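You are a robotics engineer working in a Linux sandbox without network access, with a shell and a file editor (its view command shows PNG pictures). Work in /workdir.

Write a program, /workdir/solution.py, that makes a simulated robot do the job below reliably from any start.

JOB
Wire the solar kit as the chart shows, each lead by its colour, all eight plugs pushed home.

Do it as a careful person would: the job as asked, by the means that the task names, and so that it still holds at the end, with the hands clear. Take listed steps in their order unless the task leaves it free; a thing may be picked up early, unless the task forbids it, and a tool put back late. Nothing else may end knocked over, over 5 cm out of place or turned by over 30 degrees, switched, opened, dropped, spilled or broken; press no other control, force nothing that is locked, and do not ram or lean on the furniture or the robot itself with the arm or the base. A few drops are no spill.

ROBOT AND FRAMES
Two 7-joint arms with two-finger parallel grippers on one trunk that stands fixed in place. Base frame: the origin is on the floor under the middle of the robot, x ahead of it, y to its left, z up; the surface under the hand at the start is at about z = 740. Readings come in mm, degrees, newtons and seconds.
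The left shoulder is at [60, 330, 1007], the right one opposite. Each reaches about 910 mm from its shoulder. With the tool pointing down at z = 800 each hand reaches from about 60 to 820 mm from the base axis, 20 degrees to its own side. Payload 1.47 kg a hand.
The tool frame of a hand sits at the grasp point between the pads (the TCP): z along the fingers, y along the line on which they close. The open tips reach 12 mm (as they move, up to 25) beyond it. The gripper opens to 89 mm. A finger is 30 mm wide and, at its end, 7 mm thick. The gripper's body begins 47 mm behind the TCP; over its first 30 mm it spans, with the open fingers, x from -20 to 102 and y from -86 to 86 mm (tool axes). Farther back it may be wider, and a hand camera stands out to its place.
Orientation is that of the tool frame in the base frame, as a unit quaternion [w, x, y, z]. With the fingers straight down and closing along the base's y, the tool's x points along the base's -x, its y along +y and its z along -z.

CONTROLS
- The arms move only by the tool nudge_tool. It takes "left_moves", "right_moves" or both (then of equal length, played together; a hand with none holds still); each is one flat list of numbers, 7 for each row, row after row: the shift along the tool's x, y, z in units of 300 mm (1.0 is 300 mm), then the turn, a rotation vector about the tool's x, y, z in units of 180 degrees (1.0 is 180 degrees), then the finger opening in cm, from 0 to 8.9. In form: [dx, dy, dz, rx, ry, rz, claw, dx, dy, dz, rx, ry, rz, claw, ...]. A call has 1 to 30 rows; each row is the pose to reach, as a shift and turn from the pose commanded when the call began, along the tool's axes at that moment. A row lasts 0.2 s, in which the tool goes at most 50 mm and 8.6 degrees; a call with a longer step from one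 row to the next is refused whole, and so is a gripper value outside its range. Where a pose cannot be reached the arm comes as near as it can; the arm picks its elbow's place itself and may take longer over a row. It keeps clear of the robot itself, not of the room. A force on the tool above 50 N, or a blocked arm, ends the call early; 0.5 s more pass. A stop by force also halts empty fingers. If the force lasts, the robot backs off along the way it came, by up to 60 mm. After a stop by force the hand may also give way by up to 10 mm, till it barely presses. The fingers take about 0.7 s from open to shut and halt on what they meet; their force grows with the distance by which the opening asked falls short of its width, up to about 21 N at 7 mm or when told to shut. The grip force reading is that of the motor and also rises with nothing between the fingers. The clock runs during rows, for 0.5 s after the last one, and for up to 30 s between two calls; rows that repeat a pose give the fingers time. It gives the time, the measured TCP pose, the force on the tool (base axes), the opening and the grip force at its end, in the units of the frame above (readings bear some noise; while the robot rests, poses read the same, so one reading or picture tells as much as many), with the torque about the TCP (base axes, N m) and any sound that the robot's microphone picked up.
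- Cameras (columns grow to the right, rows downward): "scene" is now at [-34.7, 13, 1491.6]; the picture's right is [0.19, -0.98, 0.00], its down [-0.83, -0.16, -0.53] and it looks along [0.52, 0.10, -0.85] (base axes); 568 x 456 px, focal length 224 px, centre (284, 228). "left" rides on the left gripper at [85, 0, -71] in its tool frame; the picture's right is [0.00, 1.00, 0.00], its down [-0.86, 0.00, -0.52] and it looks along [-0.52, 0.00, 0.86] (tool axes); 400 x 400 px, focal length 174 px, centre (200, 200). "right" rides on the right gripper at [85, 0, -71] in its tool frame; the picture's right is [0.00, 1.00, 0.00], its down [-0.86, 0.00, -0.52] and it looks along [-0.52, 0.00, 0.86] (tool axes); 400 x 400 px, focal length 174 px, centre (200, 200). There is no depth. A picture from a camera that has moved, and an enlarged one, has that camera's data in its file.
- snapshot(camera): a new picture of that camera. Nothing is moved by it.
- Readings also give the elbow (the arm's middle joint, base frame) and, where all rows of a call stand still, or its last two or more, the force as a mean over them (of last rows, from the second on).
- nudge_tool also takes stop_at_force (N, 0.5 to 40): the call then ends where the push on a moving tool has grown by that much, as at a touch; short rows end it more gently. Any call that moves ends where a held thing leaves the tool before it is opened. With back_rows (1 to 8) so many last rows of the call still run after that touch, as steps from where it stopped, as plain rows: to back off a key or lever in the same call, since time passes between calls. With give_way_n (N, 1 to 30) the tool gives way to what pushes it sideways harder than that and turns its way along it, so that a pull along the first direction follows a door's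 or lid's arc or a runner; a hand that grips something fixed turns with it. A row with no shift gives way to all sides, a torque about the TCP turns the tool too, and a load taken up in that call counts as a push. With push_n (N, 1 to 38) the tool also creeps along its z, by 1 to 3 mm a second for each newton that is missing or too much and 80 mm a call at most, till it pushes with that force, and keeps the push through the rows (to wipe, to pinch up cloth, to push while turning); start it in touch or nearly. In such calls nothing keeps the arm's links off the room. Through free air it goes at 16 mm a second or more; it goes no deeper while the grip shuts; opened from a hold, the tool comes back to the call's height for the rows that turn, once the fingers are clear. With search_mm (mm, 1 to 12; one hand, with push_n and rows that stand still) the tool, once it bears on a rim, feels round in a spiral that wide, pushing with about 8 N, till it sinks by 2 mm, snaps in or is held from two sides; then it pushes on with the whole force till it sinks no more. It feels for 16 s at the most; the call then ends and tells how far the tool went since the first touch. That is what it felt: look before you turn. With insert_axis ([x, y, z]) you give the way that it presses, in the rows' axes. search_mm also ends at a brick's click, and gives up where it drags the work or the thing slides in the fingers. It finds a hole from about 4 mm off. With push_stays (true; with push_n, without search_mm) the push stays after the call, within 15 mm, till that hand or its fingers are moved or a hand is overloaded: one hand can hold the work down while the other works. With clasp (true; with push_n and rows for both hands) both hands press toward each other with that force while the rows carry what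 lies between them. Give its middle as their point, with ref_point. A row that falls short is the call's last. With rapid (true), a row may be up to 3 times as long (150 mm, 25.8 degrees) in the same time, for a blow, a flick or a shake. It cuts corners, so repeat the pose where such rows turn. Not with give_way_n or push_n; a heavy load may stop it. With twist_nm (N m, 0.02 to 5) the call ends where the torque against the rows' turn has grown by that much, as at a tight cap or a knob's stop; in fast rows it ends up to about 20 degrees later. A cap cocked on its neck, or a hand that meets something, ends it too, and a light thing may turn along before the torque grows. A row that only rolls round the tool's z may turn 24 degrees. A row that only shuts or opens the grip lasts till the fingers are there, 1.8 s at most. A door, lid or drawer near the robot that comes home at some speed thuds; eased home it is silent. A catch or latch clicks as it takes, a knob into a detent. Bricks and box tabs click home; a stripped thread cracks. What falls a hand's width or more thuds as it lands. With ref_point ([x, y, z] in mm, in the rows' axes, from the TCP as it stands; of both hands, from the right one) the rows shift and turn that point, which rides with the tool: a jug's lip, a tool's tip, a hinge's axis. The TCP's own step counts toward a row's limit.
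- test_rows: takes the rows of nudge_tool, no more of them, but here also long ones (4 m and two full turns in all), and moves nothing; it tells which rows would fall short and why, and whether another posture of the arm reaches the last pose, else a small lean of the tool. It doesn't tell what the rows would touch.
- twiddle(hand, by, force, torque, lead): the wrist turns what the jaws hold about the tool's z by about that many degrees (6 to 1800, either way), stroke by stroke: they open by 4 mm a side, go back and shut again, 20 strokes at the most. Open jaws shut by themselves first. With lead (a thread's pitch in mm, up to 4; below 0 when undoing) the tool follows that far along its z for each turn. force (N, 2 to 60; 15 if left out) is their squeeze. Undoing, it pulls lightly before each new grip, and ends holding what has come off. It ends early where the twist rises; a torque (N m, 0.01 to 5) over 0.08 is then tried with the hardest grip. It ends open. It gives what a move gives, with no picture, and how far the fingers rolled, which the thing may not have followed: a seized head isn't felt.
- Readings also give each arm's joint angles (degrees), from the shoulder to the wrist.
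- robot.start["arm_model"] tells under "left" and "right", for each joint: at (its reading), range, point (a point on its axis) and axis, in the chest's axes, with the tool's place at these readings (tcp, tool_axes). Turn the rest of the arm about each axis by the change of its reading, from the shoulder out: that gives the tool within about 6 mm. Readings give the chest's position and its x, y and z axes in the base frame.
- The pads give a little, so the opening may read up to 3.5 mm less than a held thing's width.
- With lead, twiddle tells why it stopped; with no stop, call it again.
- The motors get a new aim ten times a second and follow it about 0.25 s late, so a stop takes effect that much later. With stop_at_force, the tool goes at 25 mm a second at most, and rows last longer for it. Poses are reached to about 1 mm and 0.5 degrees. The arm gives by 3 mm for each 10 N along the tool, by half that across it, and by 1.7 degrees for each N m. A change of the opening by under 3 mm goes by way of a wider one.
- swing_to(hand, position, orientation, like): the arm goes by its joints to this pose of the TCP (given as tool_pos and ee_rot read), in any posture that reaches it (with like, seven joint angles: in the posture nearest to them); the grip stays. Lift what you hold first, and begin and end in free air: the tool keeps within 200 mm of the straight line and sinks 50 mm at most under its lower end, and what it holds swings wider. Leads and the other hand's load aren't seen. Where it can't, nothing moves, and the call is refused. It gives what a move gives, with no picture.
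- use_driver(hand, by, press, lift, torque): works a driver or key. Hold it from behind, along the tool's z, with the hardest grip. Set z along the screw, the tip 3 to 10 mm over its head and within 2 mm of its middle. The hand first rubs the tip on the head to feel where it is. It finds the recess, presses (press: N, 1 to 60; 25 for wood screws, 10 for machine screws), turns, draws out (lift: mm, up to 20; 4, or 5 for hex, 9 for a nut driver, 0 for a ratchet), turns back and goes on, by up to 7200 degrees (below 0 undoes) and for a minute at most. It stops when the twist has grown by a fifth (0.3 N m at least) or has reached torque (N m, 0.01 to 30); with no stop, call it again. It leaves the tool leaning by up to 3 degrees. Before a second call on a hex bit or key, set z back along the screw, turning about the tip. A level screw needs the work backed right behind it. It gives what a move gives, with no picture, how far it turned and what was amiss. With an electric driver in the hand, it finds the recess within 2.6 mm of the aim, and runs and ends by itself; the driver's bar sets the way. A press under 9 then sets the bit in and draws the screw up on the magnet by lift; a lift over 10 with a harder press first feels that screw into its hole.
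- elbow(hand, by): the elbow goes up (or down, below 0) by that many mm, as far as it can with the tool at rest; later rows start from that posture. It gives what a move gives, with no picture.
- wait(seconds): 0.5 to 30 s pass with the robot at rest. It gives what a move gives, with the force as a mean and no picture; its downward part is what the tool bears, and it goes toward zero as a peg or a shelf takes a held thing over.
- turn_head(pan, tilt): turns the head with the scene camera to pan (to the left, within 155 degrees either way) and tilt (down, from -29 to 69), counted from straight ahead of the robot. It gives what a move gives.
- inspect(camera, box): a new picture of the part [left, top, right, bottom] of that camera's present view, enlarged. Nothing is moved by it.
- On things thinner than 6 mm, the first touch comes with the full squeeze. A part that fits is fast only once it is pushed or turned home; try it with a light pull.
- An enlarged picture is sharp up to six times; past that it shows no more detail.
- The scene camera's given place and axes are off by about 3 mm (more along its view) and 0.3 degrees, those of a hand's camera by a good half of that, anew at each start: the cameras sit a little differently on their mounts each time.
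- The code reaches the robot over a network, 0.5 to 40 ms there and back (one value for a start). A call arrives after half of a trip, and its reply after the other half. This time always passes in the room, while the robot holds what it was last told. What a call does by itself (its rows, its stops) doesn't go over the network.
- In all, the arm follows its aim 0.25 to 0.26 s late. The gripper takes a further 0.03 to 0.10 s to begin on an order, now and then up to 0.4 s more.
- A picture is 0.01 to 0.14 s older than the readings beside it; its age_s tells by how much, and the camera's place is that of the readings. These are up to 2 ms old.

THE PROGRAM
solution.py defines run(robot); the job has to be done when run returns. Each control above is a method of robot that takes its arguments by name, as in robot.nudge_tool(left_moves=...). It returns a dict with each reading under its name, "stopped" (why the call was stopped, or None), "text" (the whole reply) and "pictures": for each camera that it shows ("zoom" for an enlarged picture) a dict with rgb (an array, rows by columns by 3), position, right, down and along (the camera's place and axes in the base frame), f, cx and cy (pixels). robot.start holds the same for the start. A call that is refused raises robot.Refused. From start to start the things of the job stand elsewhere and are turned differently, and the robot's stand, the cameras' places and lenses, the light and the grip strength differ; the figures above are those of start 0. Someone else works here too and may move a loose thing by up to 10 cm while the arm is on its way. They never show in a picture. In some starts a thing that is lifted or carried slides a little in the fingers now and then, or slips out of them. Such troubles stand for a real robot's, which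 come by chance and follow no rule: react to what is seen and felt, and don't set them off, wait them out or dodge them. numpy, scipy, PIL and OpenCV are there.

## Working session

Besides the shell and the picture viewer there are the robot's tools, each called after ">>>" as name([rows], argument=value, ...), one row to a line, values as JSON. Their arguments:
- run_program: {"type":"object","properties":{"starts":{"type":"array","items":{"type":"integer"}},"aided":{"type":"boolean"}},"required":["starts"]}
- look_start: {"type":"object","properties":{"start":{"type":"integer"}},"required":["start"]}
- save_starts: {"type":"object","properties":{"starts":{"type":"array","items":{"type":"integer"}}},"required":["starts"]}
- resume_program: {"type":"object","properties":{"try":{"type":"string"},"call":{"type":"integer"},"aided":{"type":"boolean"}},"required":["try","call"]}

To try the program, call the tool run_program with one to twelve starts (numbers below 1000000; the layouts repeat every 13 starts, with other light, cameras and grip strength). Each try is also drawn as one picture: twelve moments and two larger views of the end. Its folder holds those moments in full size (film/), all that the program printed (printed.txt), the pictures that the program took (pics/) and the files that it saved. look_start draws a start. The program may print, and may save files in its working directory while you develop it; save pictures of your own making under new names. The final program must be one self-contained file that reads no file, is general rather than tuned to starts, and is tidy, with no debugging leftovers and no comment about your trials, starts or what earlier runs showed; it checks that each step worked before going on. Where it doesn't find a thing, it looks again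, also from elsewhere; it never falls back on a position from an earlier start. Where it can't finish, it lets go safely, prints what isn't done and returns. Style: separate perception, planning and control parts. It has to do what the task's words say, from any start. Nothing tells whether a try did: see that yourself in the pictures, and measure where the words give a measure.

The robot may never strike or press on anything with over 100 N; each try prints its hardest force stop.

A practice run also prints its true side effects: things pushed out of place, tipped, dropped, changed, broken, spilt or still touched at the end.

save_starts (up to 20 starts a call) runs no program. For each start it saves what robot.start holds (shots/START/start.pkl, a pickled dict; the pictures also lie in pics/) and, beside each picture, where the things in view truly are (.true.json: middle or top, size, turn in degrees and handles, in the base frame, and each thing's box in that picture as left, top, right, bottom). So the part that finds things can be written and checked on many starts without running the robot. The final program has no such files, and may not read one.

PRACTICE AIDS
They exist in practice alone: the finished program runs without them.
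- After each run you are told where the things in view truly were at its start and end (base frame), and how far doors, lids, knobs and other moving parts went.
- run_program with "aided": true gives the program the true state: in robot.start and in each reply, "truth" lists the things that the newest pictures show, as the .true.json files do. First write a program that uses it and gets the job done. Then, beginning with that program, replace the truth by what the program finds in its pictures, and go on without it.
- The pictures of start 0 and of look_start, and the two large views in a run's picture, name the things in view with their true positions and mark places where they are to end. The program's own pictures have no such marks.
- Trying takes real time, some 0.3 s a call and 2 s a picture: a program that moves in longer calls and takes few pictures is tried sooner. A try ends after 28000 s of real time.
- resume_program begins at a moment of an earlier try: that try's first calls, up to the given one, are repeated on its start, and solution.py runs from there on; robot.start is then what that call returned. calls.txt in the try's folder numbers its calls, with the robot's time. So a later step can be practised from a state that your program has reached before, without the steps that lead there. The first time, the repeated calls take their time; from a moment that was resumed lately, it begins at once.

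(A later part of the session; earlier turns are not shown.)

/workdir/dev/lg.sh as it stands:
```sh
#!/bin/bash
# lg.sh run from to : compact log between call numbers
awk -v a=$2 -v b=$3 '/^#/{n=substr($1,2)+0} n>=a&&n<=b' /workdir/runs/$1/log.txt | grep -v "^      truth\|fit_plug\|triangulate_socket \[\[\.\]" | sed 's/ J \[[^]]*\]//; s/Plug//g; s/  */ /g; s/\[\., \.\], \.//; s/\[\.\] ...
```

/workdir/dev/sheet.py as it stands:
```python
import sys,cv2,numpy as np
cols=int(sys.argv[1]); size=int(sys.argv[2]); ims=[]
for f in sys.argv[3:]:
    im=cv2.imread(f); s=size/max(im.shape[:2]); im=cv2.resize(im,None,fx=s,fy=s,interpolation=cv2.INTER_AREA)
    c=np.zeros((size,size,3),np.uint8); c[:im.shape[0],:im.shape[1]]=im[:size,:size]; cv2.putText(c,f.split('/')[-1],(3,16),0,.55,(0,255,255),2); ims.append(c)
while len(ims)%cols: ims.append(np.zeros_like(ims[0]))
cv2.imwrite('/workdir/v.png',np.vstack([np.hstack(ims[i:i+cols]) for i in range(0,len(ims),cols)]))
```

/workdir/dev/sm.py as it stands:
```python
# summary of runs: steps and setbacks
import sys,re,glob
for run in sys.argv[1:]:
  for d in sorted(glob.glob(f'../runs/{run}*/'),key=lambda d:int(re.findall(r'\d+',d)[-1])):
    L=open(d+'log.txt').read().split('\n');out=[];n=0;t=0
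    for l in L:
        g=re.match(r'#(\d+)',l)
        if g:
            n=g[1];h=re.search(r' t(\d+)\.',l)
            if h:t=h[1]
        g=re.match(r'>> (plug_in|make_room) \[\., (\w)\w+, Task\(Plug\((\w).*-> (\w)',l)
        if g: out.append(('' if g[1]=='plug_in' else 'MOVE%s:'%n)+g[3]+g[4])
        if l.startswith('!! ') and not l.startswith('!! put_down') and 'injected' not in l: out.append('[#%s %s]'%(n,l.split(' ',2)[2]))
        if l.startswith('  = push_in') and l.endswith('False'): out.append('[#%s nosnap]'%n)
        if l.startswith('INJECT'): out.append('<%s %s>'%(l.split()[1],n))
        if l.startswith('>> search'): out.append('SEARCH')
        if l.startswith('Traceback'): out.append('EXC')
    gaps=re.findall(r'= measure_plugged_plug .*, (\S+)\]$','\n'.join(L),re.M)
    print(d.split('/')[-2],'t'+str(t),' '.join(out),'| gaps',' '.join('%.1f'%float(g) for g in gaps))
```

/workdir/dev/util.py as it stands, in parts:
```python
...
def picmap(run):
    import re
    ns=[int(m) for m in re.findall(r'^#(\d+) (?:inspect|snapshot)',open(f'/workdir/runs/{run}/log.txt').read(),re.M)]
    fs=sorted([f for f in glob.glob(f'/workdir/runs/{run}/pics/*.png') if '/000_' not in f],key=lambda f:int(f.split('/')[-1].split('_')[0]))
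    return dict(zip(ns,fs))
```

>>> run_program(starts=[789069,636228,455307,236192,317312,11097,576623,856832,790272,137838,569295,69810])

```text
start 789069: the program ran to its end; ended at 520 s after 431 calls; force stops 0; side effects: none; picture: runs/026_start789069/film.png
truly, at the start (base frame, mm): red lead middle [261.0, 261.0, 743.0]; red plug middle [388.0, 315.0, 746.0], turned -88.0 degrees; red plug middle [378.0, 217.0, 746.0], turned -89.0 degrees; white lead middle [348.0, 70.0, 742.0]; white plug middle [429.0, 175.0, 746.0], turned -60.0 degrees; white plug middle [479.0, 88.0, 746.0], turned -60.0 degrees; blue lead middle [274.0, 145.0, 744.0]; blue plug middle [405.0, 124.0, 746.0], turned -120.0 degrees; blue plug middle [353.0, 39.0, 746.0], turned -122.0 degrees; orange lead middle [263.0, -132.0, 742.0]; orange plug middle [378.0, -66.0, 746.0], turned -82.0 degrees; orange plug middle [391.0, -165.0, 746.0], turned -82.0 degrees
truly, at the end (base frame, mm): red lead middle [487.0, 184.0, 766.0]; red plug middle [523.0, 329.0, 782.0], turned -87.0 degrees; red plug middle [524.0, 160.0, 782.0], turned 91.0 degrees; white lead middle [420.0, -25.0, 762.0]; white plug middle [524.0, 110.0, 782.0], turned -90.0 degrees; white plug middle [524.0, -160.0, 782.0], turned -90.0 degrees; blue lead middle [453.0, -51.0, 770.0]; blue plug middle [524.0, 60.0, 782.0], turned -91.0 degrees; blue plug middle [523.0, -229.0, 781.0], turned -92.0 degrees; orange lead middle [405.0, -37.0, 756.0]; orange plug middle [524.0, 10.0, 782.0], turned -90.0 degrees; orange plug middle [524.0, -90.0, 782.0], turned -90.0 degrees; lantern cell middle [333.0, -530.0, 769.0], turned -90.0 degrees; lantern cell middle [333.0, -575.0, 769.0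], turned -90.0 degrees; lamp tower middle [463.0, -540.0, 760.0], turned -90.0 degrees; lantern cell middle [333.0, -620.0, 769.0], turned -90.0 degrees
Setback: the left hand stopped: the force on the tool changed by as much as was asked.
Setback: the left hand stopped: the force on the tool changed by as much as was asked.
All eight plugs are home.
clock 519.6

start 636228: the program ran to its end; ended at 540 s after 437 calls; force stops 0; side effects: none; picture: runs/026_start636228/film.png
truly, at the start (base frame, mm): red lead middle [261.0, 261.0, 743.0]; red plug middle [388.0, 315.0, 746.0], turned -88.0 degrees; red plug middle [378.0, 217.0, 746.0], turned -89.0 degrees; white lead middle [348.0, 70.0, 742.0]; white plug middle [429.0, 175.0, 746.0], turned -60.0 degrees; white plug middle [479.0, 88.0, 746.0], turned -60.0 degrees; blue lead middle [274.0, 145.0, 744.0]; blue plug middle [405.0, 124.0, 746.0], turned -120.0 degrees; blue plug middle [353.0, 39.0, 746.0], turned -122.0 degrees; orange lead middle [263.0, -132.0, 742.0]; orange plug middle [378.0, -66.0, 746.0], turned -82.0 degrees; orange plug middle [391.0, -165.0, 746.0], turned -82.0 degrees
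truly, at the end (base frame, mm): red lead middle [437.0, 201.0, 762.0]; red plug middle [523.0, 330.0, 782.0], turned -88.0 degrees; red plug middle [523.0, 159.0, 782.0], turned -88.0 degrees; white lead middle [420.0, -26.0, 762.0]; white plug middle [524.0, 110.0, 782.0], turned -89.0 degrees; white plug middle [524.0, -160.0, 782.0], turned -90.0 degrees; blue lead middle [456.0, -46.0, 770.0]; blue plug middle [524.0, 60.0, 782.0], turned -90.0 degrees; blue plug middle [523.0, -228.0, 782.0], turned -94.0 degrees; orange lead middle [405.0, -37.0, 755.0]; orange plug middle [524.0, 10.0, 782.0], turned -90.0 degrees; orange plug middle [524.0, -90.0, 782.0], turned -90.0 degrees; lantern cell middle [333.0, -530.0, 769.0], turned -90.0 degrees; lantern cell middle [333.0, -575.0, 769.0], turned -90.0 degrees; lamp tower middle [463.0, -540.0, 760.0], turned -90.0 degrees; lantern cell middle [333.0, -620.0, 769.0], turned -90.0 degrees
Setback: the left hand stopped: the force on the tool changed by as much as was asked.
Setback: the fingers closed to 0.0 mm.
All eight plugs are home.
clock 539.8

start 455307: the program ran to its end; ended at 533 s after 456 calls; force stops 1, the hardest at 121 N; side effects: none; picture: runs/026_start455307/film.png
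truly, at the start (base frame, mm): red lead middle [261.0, 261.0, 743.0]; red plug middle [388.0, 315.0, 746.0], turned -88.0 degrees; red plug middle [378.0, 217.0, 746.0], turned -89.0 degrees; white lead middle [348.0, 70.0, 742.0]; white plug middle [429.0, 175.0, 746.0], turned -60.0 degrees; white plug middle [479.0, 88.0, 746.0], turned -60.0 degrees; blue lead middle [274.0, 145.0, 744.0]; blue plug middle [405.0, 124.0, 746.0], turned -120.0 degrees; blue plug middle [353.0, 39.0, 746.0], turned -122.0 degrees; orange lead middle [263.0, -132.0, 742.0]; orange plug middle [378.0, -66.0, 746.0], turned -82.0 degrees; orange plug middle [391.0, -165.0, 746.0], turned -82.0 degrees
truly, at the end (base frame, mm): red lead middle [409.0, 238.0, 761.0]; red plug middle [523.0, 329.0, 782.0], turned -87.0 degrees; red plug middle [524.0, 160.0, 783.0], turned -90.0 degrees; white lead middle [420.0, -26.0, 763.0]; white plug middle [524.0, 110.0, 782.0], turned -89.0 degrees; white plug middle [524.0, -160.0, 782.0], turned -90.0 degrees; blue lead middle [426.0, -82.0, 763.0]; blue plug middle [524.0, 60.0, 782.0], turned -90.0 degrees; blue plug middle [524.0, -230.0, 782.0], turned -91.0 degrees; orange lead middle [405.0, -38.0, 757.0]; orange plug middle [524.0, 10.0, 782.0], turned -90.0 degrees; orange plug middle [523.0, -90.0, 782.0], turned -90.0 degrees; lantern cell middle [333.0, -530.0, 769.0], turned -90.0 degrees; lantern cell middle [333.0, -575.0, 769.0], turned -90.0 degrees; lamp tower middle [463.0, -540.0, 760.0], turned -90.0 degrees; lantern cell middle [333.0, -620.0, 769.0], turned -90.0 degrees
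Setback: the left hand stopped: the force on the tool passed its limit at 121 N (the readings are from after the stop).
Setback: the white plug doesn't lie as it seemed to.
All eight plugs are home.
clock 532.9

start 236192: the program did not end by itself; ended at 297 s after 242 calls; force stops 0; side effects: the physics blew up; kit blue lead is still touched; kit orange lead is still touched; picture: runs/026_start236192/film.png
truly, at the start (base frame, mm): red lead middle [261.0, 261.0, 743.0]; red plug middle [388.0, 315.0, 746.0], turned -88.0 degrees; red plug middle [378.0, 217.0, 746.0], turned -89.0 degrees; white lead middle [348.0, 70.0, 742.0]; white plug middle [429.0, 175.0, 746.0], turned -60.0 degrees; white plug middle [479.0, 88.0, 746.0], turned -60.0 degrees; blue lead middle [274.0, 145.0, 744.0]; blue plug middle [405.0, 124.0, 746.0], turned -120.0 degrees; blue plug middle [353.0, 39.0, 746.0], turned -122.0 degrees; orange lead middle [263.0, -132.0, 742.0]; orange plug middle [378.0, -66.0, 746.0], turned -82.0 degrees; orange plug middle [391.0, -165.0, 746.0], turned -82.0 degrees
Setback: the left hand stopped: the simulation cannot go on.

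start 317312: the program ran to its end; ended at 783 s after 708 calls; force stops 0; side effects: none; picture: runs/026_start317312/film.png
truly, at the start (base frame, mm): red lead middle [261.0, 261.0, 743.0]; red plug middle [388.0, 315.0, 746.0], turned -88.0 degrees; red plug middle [378.0, 217.0, 746.0], turned -89.0 degrees; white lead middle [348.0, 70.0, 742.0]; white plug middle [429.0, 175.0, 746.0], turned -60.0 degrees; white plug middle [479.0, 88.0, 746.0], turned -60.0 degrees; blue lead middle [274.0, 145.0, 744.0]; blue plug middle [405.0, 124.0, 746.0], turned -120.0 degrees; blue plug middle [353.0, 39.0, 746.0], turned -122.0 degrees; orange lead middle [263.0, -132.0, 742.0]; orange plug middle [378.0, -66.0, 746.0], turned -82.0 degrees; orange plug middle [391.0, -165.0, 746.0], turned -82.0 degrees
truly, at the end (base frame, mm): red lead middle [462.0, 183.0, 805.0]; red plug middle [523.0, 329.0, 782.0], turned -88.0 degrees; red plug middle [523.0, 159.0, 782.0], turned 93.0 degrees; white lead middle [420.0, -26.0, 764.0]; white plug middle [524.0, 110.0, 783.0], turned -90.0 degrees; white plug middle [524.0, -160.0, 782.0], turned -90.0 degrees; blue lead middle [446.0, -59.0, 770.0]; blue plug middle [523.0, 61.0, 782.0], turned -92.0 degrees; blue plug middle [524.0, -230.0, 782.0], turned -90.0 degrees; orange lead middle [405.0, -37.0, 757.0]; orange plug middle [524.0, 10.0, 782.0], turned -90.0 degrees; orange plug middle [524.0, -90.0, 782.0], turned -90.0 degrees; lantern cell middle [333.0, -530.0, 769.0], turned -90.0 degrees; lantern cell middle [333.0, -575.0, 769.0], turned -90.0 degrees; lamp tower middle [463.0, -540.0, 760.0], turned -90.0 degrees; lantern cell middle [333.0, -620.0, 769.0], turned -90.0 degrees
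Setback: the red plug isn't where it was.
Setback: the red plug doesn't lie as it seemed to.
Setback: the red plug doesn't lie as it seemed to.
Setback: the plug in socket SOLAR isn't seen clearly.
Setback: the plug in socket SOLAR isn't seen clearly.
Setback: the plug in socket SOLAR isn't seen clearly.
Setback: the plug in socket SOLAR isn't seen clearly.
Setback: the plug in socket SOLAR isn't seen clearly.
Setback: the plug in socket SOLAR isn't seen clearly.
Setback: the plug in socket SOLAR isn't seen clearly.
Setback: the plug in socket SOLAR isn't seen clearly.
Setback: the plug in socket SOLAR isn't seen clearly.
Setback: the plug in socket SOLAR isn't seen clearly.
Setback: the plug in socket SOLAR isn't seen clearly.
Setback: the plug in socket SOLAR isn't seen clearly.
Setback: the plug in socket SOLAR isn't seen clearly.
Setback: the plug in socket SOLAR isn't seen clearly.
Setback: the plug in socket SOLAR isn't seen clearly.
Setback: the plug in socket SOLAR isn't seen clearly.
Setback: the plug in socket SOLAR isn't seen clearly.
Setback: the plug in socket SOLAR isn't seen clearly.
Setback: the plug in socket SOLAR isn't seen clearly.
Setback: the plug in socket SOLAR isn't seen clearly.
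Setback: the plug in socket SOLAR isn't seen clearly.
Setback: the plug in socket SOLAR isn't seen clearly.
Setback: the plug in socket SOLAR isn't seen clearly.
Setback: the plug in socket SOLAR isn't seen clearly.
Setback: the plug in socket SOLAR isn't seen clearly.
Setback: the plug in socket SOLAR isn't seen clearly.
Setback: the plug in socket SOLAR isn't seen clearly.
Setback: the plug in socket SOLAR isn't seen clearly.
Setback: the plug in socket SOLAR isn't seen clearly.
Setback: the plug in socket SOLAR isn't seen clearly.
All eight plugs are home.
clock 782.9

start 11097: the program ran to its end; ended at 520 s after 438 calls; force stops 0; side effects: none; picture: runs/026_start11097/film.png
truly, at the start (base frame, mm): red lead middle [261.0, 261.0, 743.0]; red plug middle [388.0, 315.0, 746.0], turned -88.0 degrees; red plug middle [378.0, 217.0, 746.0], turned -89.0 degrees; white lead middle [348.0, 70.0, 742.0]; white plug middle [430.0, 175.0, 746.0], turned -60.0 degrees; white plug middle [479.0, 87.0, 746.0], turned -60.0 degrees; blue lead middle [274.0, 145.0, 744.0]; blue plug middle [405.0, 124.0, 746.0], turned -120.0 degrees; blue plug middle [353.0, 39.0, 746.0], turned -122.0 degrees; orange lead middle [263.0, -132.0, 742.0]; orange plug middle [378.0, -66.0, 746.0], turned -82.0 degrees; orange plug middle [391.0, -165.0, 746.0], turned -82.0 degrees
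truly, at the end (base frame, mm): red lead middle [479.0, 195.0, 783.0]; red plug middle [523.0, 329.0, 782.0], turned -88.0 degrees; red plug middle [523.0, 159.0, 781.0], turned -85.0 degrees; white lead middle [420.0, -25.0, 761.0]; white plug middle [524.0, 110.0, 782.0], turned -89.0 degrees; white plug middle [524.0, -160.0, 782.0], turned -89.0 degrees; blue lead middle [462.0, -45.0, 771.0]; blue plug middle [524.0, 61.0, 782.0], turned -93.0 degrees; blue plug middle [523.0, -229.0, 782.0], turned -93.0 degrees; orange lead middle [405.0, -38.0, 755.0]; orange plug middle [524.0, 10.0, 782.0], turned -90.0 degrees; orange plug middle [524.0, -90.0, 782.0], turned -90.0 degrees; lantern cell middle [333.0, -530.0, 769.0], turned -90.0 degrees; lantern cell middle [333.0, -575.0, 769.0], turned -90.0 degrees; lamp tower middle [463.0, -540.0, 760.0], turned -90.0 degrees; lantern cell middle [333.0, -620.0, 769.0], turned -90.0 degrees
Setback: the left hand stopped: out of reach.
All eight plugs are home.
clock 519.6

start 576623: the program ran to its end; ended at 644 s after 513 calls; force stops 1, the hardest at 50 N; side effects: none; picture: runs/026_start576623/film.png
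truly, at the start (base frame, mm): red lead middle [261.0, 261.0, 743.0]; red plug middle [388.0, 315.0, 746.0], turned -88.0 degrees; red plug middle [378.0, 217.0, 746.0], turned -89.0 degrees; white lead middle [348.0, 70.0, 742.0]; white plug middle [429.0, 175.0, 746.0], turned -60.0 degrees; white plug middle [479.0, 88.0, 746.0], turned -60.0 degrees; blue lead middle [274.0, 145.0, 744.0]; blue plug middle [405.0, 124.0, 746.0], turned -120.0 degrees; blue plug middle [353.0, 39.0, 746.0], turned -122.0 degrees; orange lead middle [263.0, -132.0, 742.0]; orange plug middle [378.0, -66.0, 746.0], turned -82.0 degrees; orange plug middle [391.0, -165.0, 746.0], turned -82.0 degrees
truly, at the end (base frame, mm): red lead middle [432.0, 208.0, 761.0]; red plug middle [524.0, 330.0, 782.0], turned -89.0 degrees; red plug middle [523.0, 160.0, 782.0], turned -89.0 degrees; white lead middle [421.0, -28.0, 763.0]; white plug middle [523.0, 109.0, 782.0], turned -87.0 degrees; white plug middle [524.0, -160.0, 782.0], turned -90.0 degrees; blue lead middle [465.0, -44.0, 773.0]; blue plug middle [523.0, 61.0, 782.0], turned -92.0 degrees; blue plug middle [524.0, -229.0, 782.0], turned -93.0 degrees; orange lead middle [405.0, -44.0, 755.0]; orange plug middle [524.0, 10.0, 782.0], turned -90.0 degrees; orange plug middle [524.0, -90.0, 782.0], turned -90.0 degrees; lantern cell middle [333.0, -530.0, 769.0], turned -90.0 degrees; lantern cell middle [333.0, -575.0, 769.0], turned -90.0 degrees; lamp tower middle [463.0, -540.0, 760.0], turned -90.0 degrees; lantern cell middle [333.0, -620.0, 769.0], turned -90.0 degrees
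Setback: the left hand stopped: the force on the tool passed its limit at 50 N (the readings are from after the stop).
Setback: the left hand stopped: the force on the tool changed by as much as was asked.
All eight plugs are home.
clock 643.9

start 856832: the program ran to its end; ended at 486 s after 400 calls; force stops 0; side effects: none; picture: runs/026_start856832/film.png
truly, at the start (base frame, mm): red lead middle [374.0, 370.0, 742.0]; red plug middle [501.0, 409.0, 746.0], turned -95.0 degrees; red plug middle [492.0, 309.0, 746.0], turned -95.0 degrees; white lead middle [280.0, 58.0, 742.0]; white plug middle [411.0, 80.0, 746.0], turned -103.0 degrees; white plug middle [388.0, -17.0, 746.0], turned -103.0 degrees; blue lead middle [279.0, 108.0, 743.0]; blue plug middle [409.0, 131.0, 746.0], turned -102.0 degrees; blue plug middle [388.0, 33.0, 746.0], turned -103.0 degrees; orange lead middle [263.0, -103.0, 742.0]; orange plug middle [395.0, -118.0, 746.0], turned -119.0 degrees; orange plug middle [346.0, -206.0, 746.0], turned -119.0 degrees
truly, at the end (base frame, mm): red lead middle [407.0, 241.0, 760.0]; red plug middle [524.0, 330.0, 782.0], turned -89.0 degrees; red plug middle [524.0, 160.0, 782.0], turned -90.0 degrees; white lead middle [421.0, -22.0, 760.0]; white plug middle [524.0, 110.0, 782.0], turned -89.0 degrees; white plug middle [524.0, -160.0, 782.0], turned -90.0 degrees; blue lead middle [425.0, -85.0, 763.0]; blue plug middle [524.0, 60.0, 782.0], turned -90.0 degrees; blue plug middle [524.0, -230.0, 782.0], turned -90.0 degrees; orange lead middle [405.0, -45.0, 757.0]; orange plug middle [524.0, 10.0, 782.0], turned -90.0 degrees; orange plug middle [524.0, -90.0, 782.0], turned -90.0 degrees; lantern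 cell middle [333.0, -530.0, 769.0], turned -90.0 degrees; lantern cell middle [333.0, -575.0, 769.0], turned -90.0 degrees; lamp tower middle [463.0, -540.0, 760.0], turned -90.0 degrees; lantern cell middle [333.0, -620.0, 769.0], turned -90.0 degrees
All eight plugs are home.
clock 485.7

start 790272: the program ran to its end; ended at 500 s after 406 calls; force stops 0; side effects: none; picture: runs/026_start790272/film.png
truly, at the start (base frame, mm): red lead middle [374.0, 370.0, 742.0]; red plug middle [501.0, 409.0, 746.0], turned -95.0 degrees; red plug middle [492.0, 309.0, 746.0], turned -95.0 degrees; white lead middle [280.0, 58.0, 742.0]; white plug middle [411.0, 80.0, 746.0], turned -103.0 degrees; white plug middle [388.0, -17.0, 746.0], turned -103.0 degrees; blue lead middle [279.0, 108.0, 743.0]; blue plug middle [409.0, 131.0, 746.0], turned -102.0 degrees; blue plug middle [388.0, 33.0, 746.0], turned -103.0 degrees; orange lead middle [263.0, -103.0, 742.0]; orange plug middle [395.0, -118.0, 746.0], turned -119.0 degrees; orange plug middle [346.0, -206.0, 746.0], turned -119.0 degrees
truly, at the end (base frame, mm): red lead middle [407.0, 241.0, 760.0]; red plug middle [524.0, 330.0, 782.0], turned -89.0 degrees; red plug middle [524.0, 160.0, 782.0], turned -90.0 degrees; white lead middle [421.0, -26.0, 759.0]; white plug middle [524.0, 110.0, 782.0], turned -90.0 degrees; white plug middle [524.0, -160.0, 782.0], turned -90.0 degrees; blue lead middle [425.0, -86.0, 765.0]; blue plug middle [524.0, 60.0, 783.0], turned -90.0 degrees; blue plug middle [524.0, -230.0, 782.0], turned -91.0 degrees; orange lead middle [405.0, -51.0, 758.0]; orange plug middle [524.0, 10.0, 782.0], turned -90.0 degrees; orange plug middle [524.0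, -90.0, 782.0], turned -90.0 degrees; lantern cell middle [333.0, -530.0, 769.0], turned -90.0 degrees; lantern cell middle [333.0, -575.0, 769.0], turned -90.0 degrees; lamp tower middle [463.0, -540.0, 760.0], turned -90.0 degrees; lantern cell middle [333.0, -620.0, 769.0], turned -90.0 degrees
Setback: the right hand stopped: the force on the tool changed by as much as was asked.
All eight plugs are home.
clock 499.7

start 137838: the program ran to its end; ended at 541 s after 439 calls; force stops 0; side effects: none; picture: runs/026_start137838/film.png
truly, at the start (base frame, mm): red lead middle [275.0, 306.0, 743.0]; red plug middle [407.0, 311.0, 746.0], turned -110.0 degrees; red plug middle [373.0, 217.0, 746.0], turned -110.0 degrees; white lead middle [375.0, 194.0, 742.0]; white plug middle [503.0, 226.0, 746.0], turned -98.0 degrees; white plug middle [489.0, 127.0, 746.0], turned -98.0 degrees; blue lead middle [329.0, -105.0, 743.0]; blue plug middle [400.0, 1.0, 746.0], turned -61.0 degrees; blue plug middle [466.0, -80.0, 746.0], turned -60.0 degrees; orange lead middle [311.0, -139.0, 743.0]; orange plug middle [442.0, -135.0, 746.0], turned -110.0 degrees; orange plug middle [409.0, -229.0, 746.0], turned -110.0 degrees
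truly, at the end (base frame, mm): red lead middle [422.0, 207.0, 760.0]; red plug middle [524.0, 330.0, 782.0], turned -90.0 degrees; red plug middle [524.0, 160.0, 782.0], turned -91.0 degrees; white lead middle [434.0, 2.0, 761.0]; white plug middle [523.0, 110.0, 783.0], turned -91.0 degrees; white plug middle [524.0, -160.0, 782.0], turned -90.0 degrees; blue lead middle [427.0, -80.0, 759.0]; blue plug middle [524.0, 60.0, 782.0], turned -90.0 degrees; blue plug middle [524.0, -230.0, 782.0], turned -91.0 degrees; orange lead middle [405.0, -51.0, 759.0]; orange plug middle [524.0, 10.0, 782.0], turned -90.0 degrees; orange plug middle [524.0, -90.0, 782.0], turned -91.0 degrees; lantern cell middle [333.0, -530.0, 769.0], turned -90.0 degrees; lantern cell middle [333.0, -575.0, 769.0], turned -90.0 degrees; lamp tower middle [463.0, -540.0, 760.0], turned -90.0 degrees; lantern cell middle [333.0, -620.0, 769.0], turned -90.0 degrees
Setback: there is no room for the hand at the orange plug.
Setback: there is no room for the hand at the orange plug.
Setback: there is no room for the hand at the orange plug.
All eight plugs are home.
clock 540.5

start 569295: the program ran to its end; ended at 542 s after 435 calls; force stops 0; side effects: none; picture: runs/026_start569295/film.png
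truly, at the start (base frame, mm): red lead middle [275.0, 306.0, 743.0]; red plug middle [407.0, 311.0, 746.0], turned -110.0 degrees; red plug middle [373.0, 217.0, 746.0], turned -110.0 degrees; white lead middle [375.0, 194.0, 742.0]; white plug middle [503.0, 226.0, 746.0], turned -98.0 degrees; white plug middle [489.0, 127.0, 746.0], turned -98.0 degrees; blue lead middle [329.0, -105.0, 743.0]; blue plug middle [400.0, 1.0, 746.0], turned -61.0 degrees; blue plug middle [466.0, -80.0, 746.0], turned -60.0 degrees; orange lead middle [311.0, -139.0, 743.0]; orange plug middle [442.0, -135.0, 746.0], turned -110.0 degrees; orange plug middle [409.0, -229.0, 746.0], turned -110.0 degrees
truly, at the end (base frame, mm): red lead middle [407.0, 249.0, 761.0]; red plug middle [523.0, 330.0, 783.0], turned -91.0 degrees; red plug middle [524.0, 160.0, 782.0], turned -90.0 degrees; white lead middle [421.0, -21.0, 759.0]; white plug middle [524.0, 110.0, 782.0], turned -90.0 degrees; white plug middle [524.0, -160.0, 782.0], turned -90.0 degrees; blue lead middle [432.0, -100.0, 757.0]; blue plug middle [524.0, 59.0, 782.0], turned -88.0 degrees; blue plug middle [524.0, -230.0, 782.0], turned -90.0 degrees; orange lead middle [408.0, -16.0, 764.0]; orange plug middle [524.0, -90.0, 782.0], turned 90.0 degrees; orange plug middle [524.0, 10.0, 782.0], turned 90.0 degrees; lantern cell middle [333.0, -530.0, 769.0], turned -90.0 degrees; lantern cell middle [333.0, -575.0, 769.0], turned -90.0 degrees; lamp tower middle [463.0, -540.0, 760.0], turned -90.0 degrees; lantern cell middle [333.0, -620.0, 769.0], turned -90.0 degrees
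Setback: there is no room for the hand at the orange plug.
All eight plugs are home.
clock 542.5

start 69810: the program ran to its end; ended at 451 s after 371 calls; force stops 0; side effects: none; picture: runs/026_start69810/film.png
truly, at the start (base frame, mm): red lead middle [266.0, 344.0, 742.0]; red plug middle [397.0, 364.0, 746.0], turned -103.0 degrees; red plug middle [374.0, 267.0, 746.0], turned -103.0 degrees; white lead middle [345.0, 42.0, 742.0]; white plug middle [427.0, 60.0, 746.0], turned -66.0 degrees; white plug middle [468.0, -31.0, 746.0], turned -66.0 degrees; blue lead middle [247.0, 101.0, 742.0]; blue plug middle [379.0, 110.0, 746.0], turned -109.0 degrees; blue plug middle [347.0, 15.0, 746.0], turned -109.0 degrees; orange lead middle [304.0, -126.0, 742.0]; orange plug middle [433.0, -156.0, 746.0], turned -125.0 degrees; orange plug middle [375.0, -238.0, 746.0], turned -125.0 degrees
truly, at the end (base frame, mm): red lead middle [407.0, 241.0, 760.0]; red plug middle [524.0, 330.0, 782.0], turned -89.0 degrees; red plug middle [524.0, 160.0, 782.0], turned -90.0 degrees; white lead middle [431.0, -5.0, 763.0]; white plug middle [524.0, 110.0, 782.0], turned -90.0 degrees; white plug middle [524.0, -160.0, 782.0], turned -90.0 degrees; blue lead middle [425.0, -84.0, 766.0]; blue plug middle [524.0, 60.0, 782.0], turned -90.0 degrees; blue plug middle [524.0, -230.0, 782.0], turned -89.0 degrees; orange lead middle [406.0, -59.0, 760.0]; orange plug middle [524.0, 10.0, 782.0], turned -90.0 degrees; orange plug middle [524.0, -90.0, 782.0], turned -91.0 degrees; lantern cell middle [333.0, -530.0, 769.0], turned -90.0 degrees; lantern cell middle [333.0, -575.0, 769.0], turned -90.0 degrees; lamp tower middle [463.0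, -540.0, 760.0], turned -90.0 degrees; lantern cell middle [333.0, -620.0, 769.0], turned -90.0 degrees
All eight plugs are home.
clock 450.8
```

```bash
cd /workdir/dev; python sm.py 026 | sed 's/| gaps.*//; s/\[#[0-9]* the plug in socket SOLAR isn.t seen clearly\]//g' | cut -c1-330; for s in 455307 576623; do n=$(grep -m1 "passed its limit" ../runs/026_start$s/log.txt | awk '{print substr($1,2)}'); echo == $s $n; ./lg.sh 026_start$s $((n-8)) $((n+2)) 230; done; echo; tail -14 ../runs/026_start236192/log.txt | cut -c1-220 | head -14
```

```text
026_start11097 t518 o3 oA bC b2 rP MOVE234:rS [#244 the left hand stopped: out of reach] MOVE251:rS rS MOVE307:wB wB w1 [#418 nosnap] 
026_start69810 t449 w1 o3 oA wB b2 bC rS rP 
026_start137838 t539 rP rS b2 bC o3 [#201 there is no room for the hand at the orange plug] o3 [#211 there is no room for the hand at the orange plug] MOVE216:wB w1 wB MOVE306:o3 o3 [#325 there is no room for the hand at the orange plug] MOVE330:o3 o3 oA 
026_start236192 t296 o3 oA bC b2 rP MOVE232:rS [#242 the left hand stopped: the simulation cannot go on] 
026_start317312 t781 o3 oA bC b2 rP MOVE236:rS [#238 the red plug isn't where it was] rS [#249 the red plug doesn't lie as it seemed to] rS [#257 the red plug doesn't lie as it seemed to] MOVE262:wB wB rS w1                               
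026_start455307 t531 o3 oA bC b2 rP MOVE247:rS [#254 the left hand stopped: the force on the tool passed its limit at 121 N (the readings are from after the stop)] MOVE260:rS MOVE285:wB rS wB [#347 the white plug doesn't lie as it seemed to] MOVE352:wB wB w1 
026_start569295 t541 b2 bC o3 [#129 there is no room for the hand at the orange plug] rP wB MOVE213:rS rS MOVE268:w1 w1 MOVE321:o3 o3 oA 
026_start576623 t642 o3 oA bC b2 [#195 nosnap] [#217 nosnap] rP MOVE264:rS [#274 the left hand stopped: the force on the tool passed its limit at 50 N (the readings are from after the stop)] MOVE281:rS MOVE297:wB MOVE311:w1 w1 MOVE362:wB wB MOVE420:rS [#429 the left hand stopped: the force on the tool changed by as much as was a
026_start636228 t538 o3 oA bC b2 rP MOVE237:rS [#248 the left hand stopped: the force on the tool changed by as much as was asked] rS MOVE293:wB [#301 the fingers closed to 0.0 mm] MOVE307:wB wB MOVE364:w1 w1 
026_start789069 t518 o3 oA bC b2 rP MOVE232:rS [#244 the left hand stopped: the force on the tool changed by as much as was asked] rS MOVE286:wB [#295 the left hand stopped: the force on the tool changed by as much as was asked] MOVE301:wB wB w1 [#424 nosnap] 
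026_start790272 t498 o3 oA rS rP MOVE201:bC [#212 the right hand stopped: the force on the tool changed by as much as was asked] wB bC MOVE295:b2 w1 b2 
026_start856832 t484 o3 oA rS rP MOVE194:bC w1 wB b2 MOVE326:bC bC 
== 455307 254
#246 inspect scene
 filled PANEL 2 3 A C
 = order SOLAR:4.0 1:7.2 B:5.4
 = no room (red [408.1 123.3 746. ] yaw 127.5 pitch 0.0)
 = no room (white [427.9 171.4 746. ] yaw 37.5 pitch 0.0)
#247 test left every row is in reach
>> make_room [., left, Task((red [408.1 123.3 746. ] yaw 127.5 pitch 0.0) -> SOLAR)]
#248 nudge l t289.7 n12 [441.6 124.2 902.1] F [0.9 0.7 0.4] w 21.5 0.1 
#249 inspect left
 = shifts 12 29 lift [415.1 112.3]->[390.2 87.2] | 31 lift [410.5 123.4]->[378.2 87.2] | 37 lift [415.1 112.3]->[390.2 87.2]
#250 test left every row is in reach
#251 nudge l t292.5 n11 [413.9 112.5 788.8] F [-0.5 -0.3 -0.7] w 21.5 0.0 
#252 nudge l t293.8 n1 [415.4 112.7 770.9] F [ 0.2 -0.1 0.5] w 22.1 0.0 
#253 nudge l t294.7 n2 [415.1 112.5 768.1] F [ 1.1 -0.4 1.3] w 22.1 0.0 
#254 nudge l t295.8 n2 [429.2 97.5 788.3] F [0.2 0.8 0.3] w 2.5 28.0 stopped in row 1 (left hand): the force on the tool passed its limit at 121 N (the readings are from after the stop); the commanded pose is now the measured one 
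!! make_room the left hand stopped: the force on the tool passed its limit at 121 N (the readings are from after the stop)
#255 nudge l t296.9 n2 [427.8 95.8 788.8] F [0.6 0.9 0.2] w 22.3 0.1 
#256 nudge l t299.6 n11 [ 330.4 427.9 1020.2] F [ 0.1 -0.6 0.5] w 22.3 0.1 
>> work [.]
== 576623 274
#266 inspect left
 = shifts 20 15 lift [413.3 118.6]->[395.2 88.7] | 20 lift [419.3 108.2]->[383.2 88.8] | 25 lift [413.3 118.6]->[395.2 88.7]
#267 test left left hand would fall short: row 5, 6 (row 5: joint 7 at its end (1 is at the shoulder); short by 31.0 mm and 102.0 degrees; another posture of the arm reaches the last pose)
#268 test left left hand would fall short: row 5, 6 (row 5: joint 7 at its end (1 is at the shoulder); short by 34.0 mm and 101.0 degrees; another posture of the arm reaches the last pose)
#269 test left every row is in reach
#270 nudge l t323.4 n18 [411.3 118.5 788.5] F [ 0.1 0.2 -0.1] w 21.8 0.0 
#271 nudge l t324.6 n1 [413.3 119.1 771.1] F [-0.4 -0.2 0.3] w 21.8 0.4 
#272 nudge l t325.6 n2 [413.7 118.2 768.2] F [-1.8 0.7 4.4] w 21.8 0.4 
#273 nudge l t326.5 n2 [413.7 118.2 768.2] F [-1.5 1.5 4.1] w 21.8 0.4 
#274 nudge l t327.8 n2 [414.8 114.4 775.1] F [-3. -1. 6.3] w 9.4 0.9 stopped in row 1 (left hand): the force on the tool passed its limit at 50 N (the readings are from after the stop); the commanded pose is now the measured one [
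!! make_room the left hand stopped: the force on the tool passed its limit at 50 N (the readings are from after the stop)
#275 nudge l t329.8 n2 [414.7 114. 776.2] F [-0.3 -0.1 -0.4] w 21.9 0.2 
#276 nudge l t334.2 n18 [ 326.8 431.3 1018.2] F [-0.8 0.5 -0.5] w 21.9 0.0 

#232 test left every row is in reach
>> make_room [., left, Task(Plug(red [412.1 123.2 746. ] yaw 127.5 pitch 0.0) -> SOLAR)]
#233 nudge l t288.2 n12 [446.1 124.1 901.8] F [ 0.5  0.5 -0.5] w 21.6 0.1 J [  87   -3  -59  130   -3   51 -149]  
#234 inspect left
  = shifts 20 10 lift [413.1 122.2]->[399.1  90.2] | 15 lift [420.4 112.6]->[387.1  90.1] | 22 lift [413.1 122.2]->[399.1  90.2]
#235 test left every row is in reach
#236 nudge l t290.9 n9 [411.6 121.9 788.2] F [-0.2  0.1  0.1] w 22.1 0.1 J [ 133  -34 -104  138  -51   45 -166]  
#237 nudge l t292.1 n1 [414.1 122.4 771. ] F [-0.6  0.6  0.7] w 22.1 0.3 J [ 137  -36 -109  138  -54   43 -164]  
#238 nudge l t293.0 n2 [413.1 122.  768.5] F [-0.2  0.7  2.2] w 21.5 0.0 J [ 137  -36 -109  138  -54   43 -164]  
#239 nudge l t294.0 n2 [413.1 122.  768.5] F [0.  0.5 2.8] w 21.5 0.0 J [ 137  -36 -109  138  -54   43 -164]  
#240 nudge l t294.9 n2 [413.2 122.2 768.3] F [-0.7  0.2  4.8] w 22.0 0.5 J [ 137  -36 -109  138  -55   43 -164]  
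#241 nudge l t295.8 n2 [413.2 122.2 768.3] F [-1.1  0.6  4.2] w 22.0 0.3 J [ 137  -36 -109  138  -55   43 -164]  
#242 nudge l t296.9 n2 [-1299.7  -319.   1716.8] F [19275.9  5025.   6108.8] w 74.9 0.0 J [ 22  -5 -20  20 -10   8 -25] stopped in row 1: the simulation cannot go on; the commanded pose is now the measured one ['stopped 
!! make_room the left hand stopped: the simulation cannot go on
```

```bash
cd /workdir/dev; cat > pm.py <<'EOF'
import sys
from util import *
print(picmap(sys.argv[1])[int(sys.argv[2])])
EOF
head -12 sh2.py; python sheet.py 3 520 $(python pm.py 026_start455307 249) $(python pm.py 026_start576623 266) $(python pm.py 026_start236192 234) $(python pm.py 026_start455307 245) $(python pm.py 026_start455307 258) $(python pm.py 026_start576623 279)
```

```text
import sys
from util import *
ims=[];S=int(sys.argv[2])
for a in sys.argv[3:]:
    if '_' in a: run=a;continue
    im=cv2.imread(picmap(run)[int(a)])
    im=cv2.resize(im,(int(im.shape[1]*S/im.shape[0]),S),interpolation=cv2.INTER_AREA if S<im.shape[0] else cv2.INTER_CUBIC)
    cv2.putText(im,run[-2:]+' #'+a,(4,18),0,0.6,(0,255,255),2);ims.append(im)
sheet(ims,'../v.png',int(sys.argv[1]),bgr=True)
```

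View /workdir/v.png

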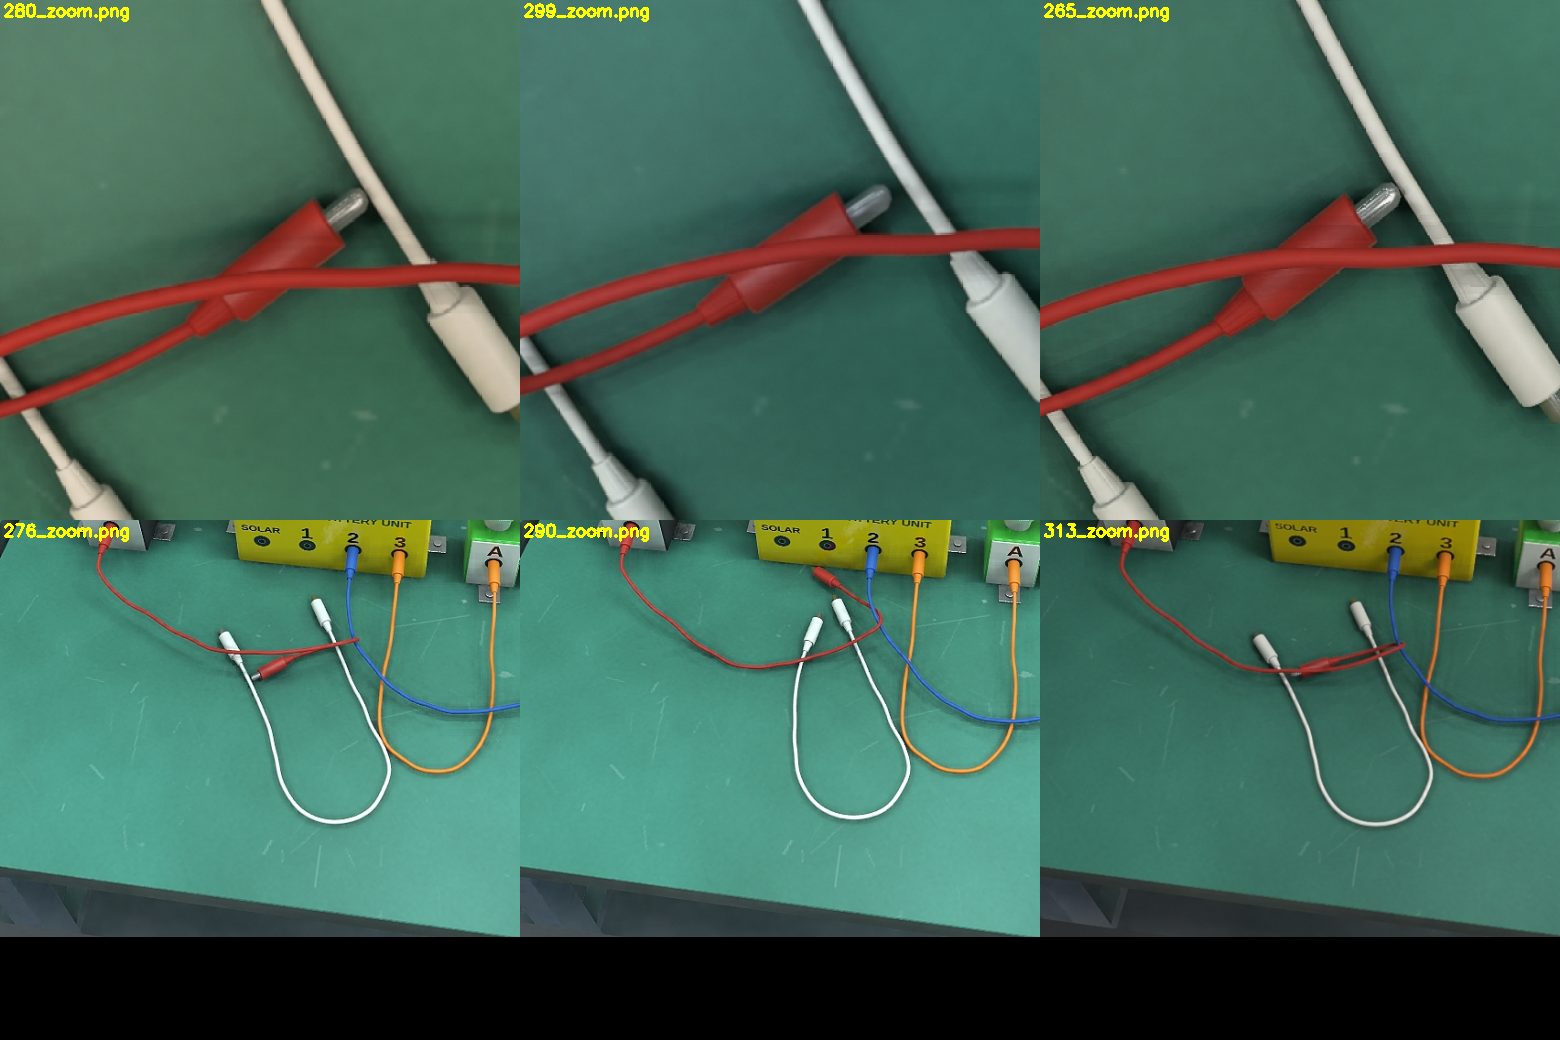

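```bash
cd /workdir/dev; grep -n "^def \|^class \|^# ----" p0_head.py p1_perception.py | cut -c1-110; awk '/^# ---- .*bench/,/^# ---- .*(close|hand|near)/' p1_perception.py | head -5
```

```text
p0_head.py:43:class Setback(Exception):
p0_head.py:47:def unit(vector):
p0_head.py:51:def heading(yaw):
p0_head.py:56:def yaw_of(direction):
p0_head.py:60:def left_of(direction):
p0_head.py:64:def at_height(point, z):
p0_head.py:68:def path_length(points):
p0_head.py:73:class Plug:
p0_head.py:90:class Socket:
p0_head.py:106:class Kit:
p1_perception.py:24:def interpolate(image, pixels):
p1_perception.py:30:class View:
p1_perception.py:63:class Sheet:
p1_perception.py:91:# ---- The kit and its chart -----------------------------------------------------------
p1_perception.py:93:def yellow_mask(rgb):
p1_perception.py:98:def find_kit(view):
p1_perception.py:124:def disc_contrast(sheet):
p1_perception.py:143:def find_sockets(views, kit):
p1_perception.py:168:def last_word(rgb, least_height):
p1_perception.py:189:def likeness(word, label):
p1_perception.py:199:def name_words(words, labels):
p1_perception.py:208:def chart_boxes(rgb, darkness):
p1_perception.py:218:def read_chart(view, kit):
p1_perception.py:245:# ---- Outlines fitted to edges --------------------------------------------------------
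p1_perception.py:247:def edges_near(image, pixels, normals, reach):
p1_perception.py:258:def fit_outline(outline, count, pictures, reaches):
p1_perception.py:290:def disc_centre(view, guess, inward, degrees=360):
p1_perception.py:306:def triangulate_socket(views, guess, inward):
p1_perception.py:329:def plug_outline(plug, view):
p1_perception.py:358:def lead_signal(view, colour):
p1_perception.py:368:def fit_plug(plug, views, shifts, yaw, pitch):
p1_perception.py:387:def measure_lying_plug(guess, views):
p1_perception.py:404:def measure_held_plug(expected, view):
p1_perception.py:413:def measure_plugged_plug(seated, view):
p1_perception.py:428:# ---- The bench -----------------------------------------------------------------------
p1_perception.py:430:def mat_colour(rgb):
p1_perception.py:438:def classify(rgb, mat):
p1_perception.py:456:def zone(ahead, left, step=2.0):
p1_perception.py:462:def classes_on(view, plug, offsets):
p1_perception.py:468:def shows_plug(views, plug):
p1_perception.py:476:def is_crossed(view, plug):
p1_perception.py:484:class Bench(Sheet):
# ---- The bench -----------------------------------------------------------------------

def mat_colour(rgb):
    red, green, blue = np.moveaxis(rgb, -1, 0)
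    mat = rgb[(green > 1.3 * red) & (green > 1.03 * blue) & (green < 1.7 * blue) & (green > 35)]
```

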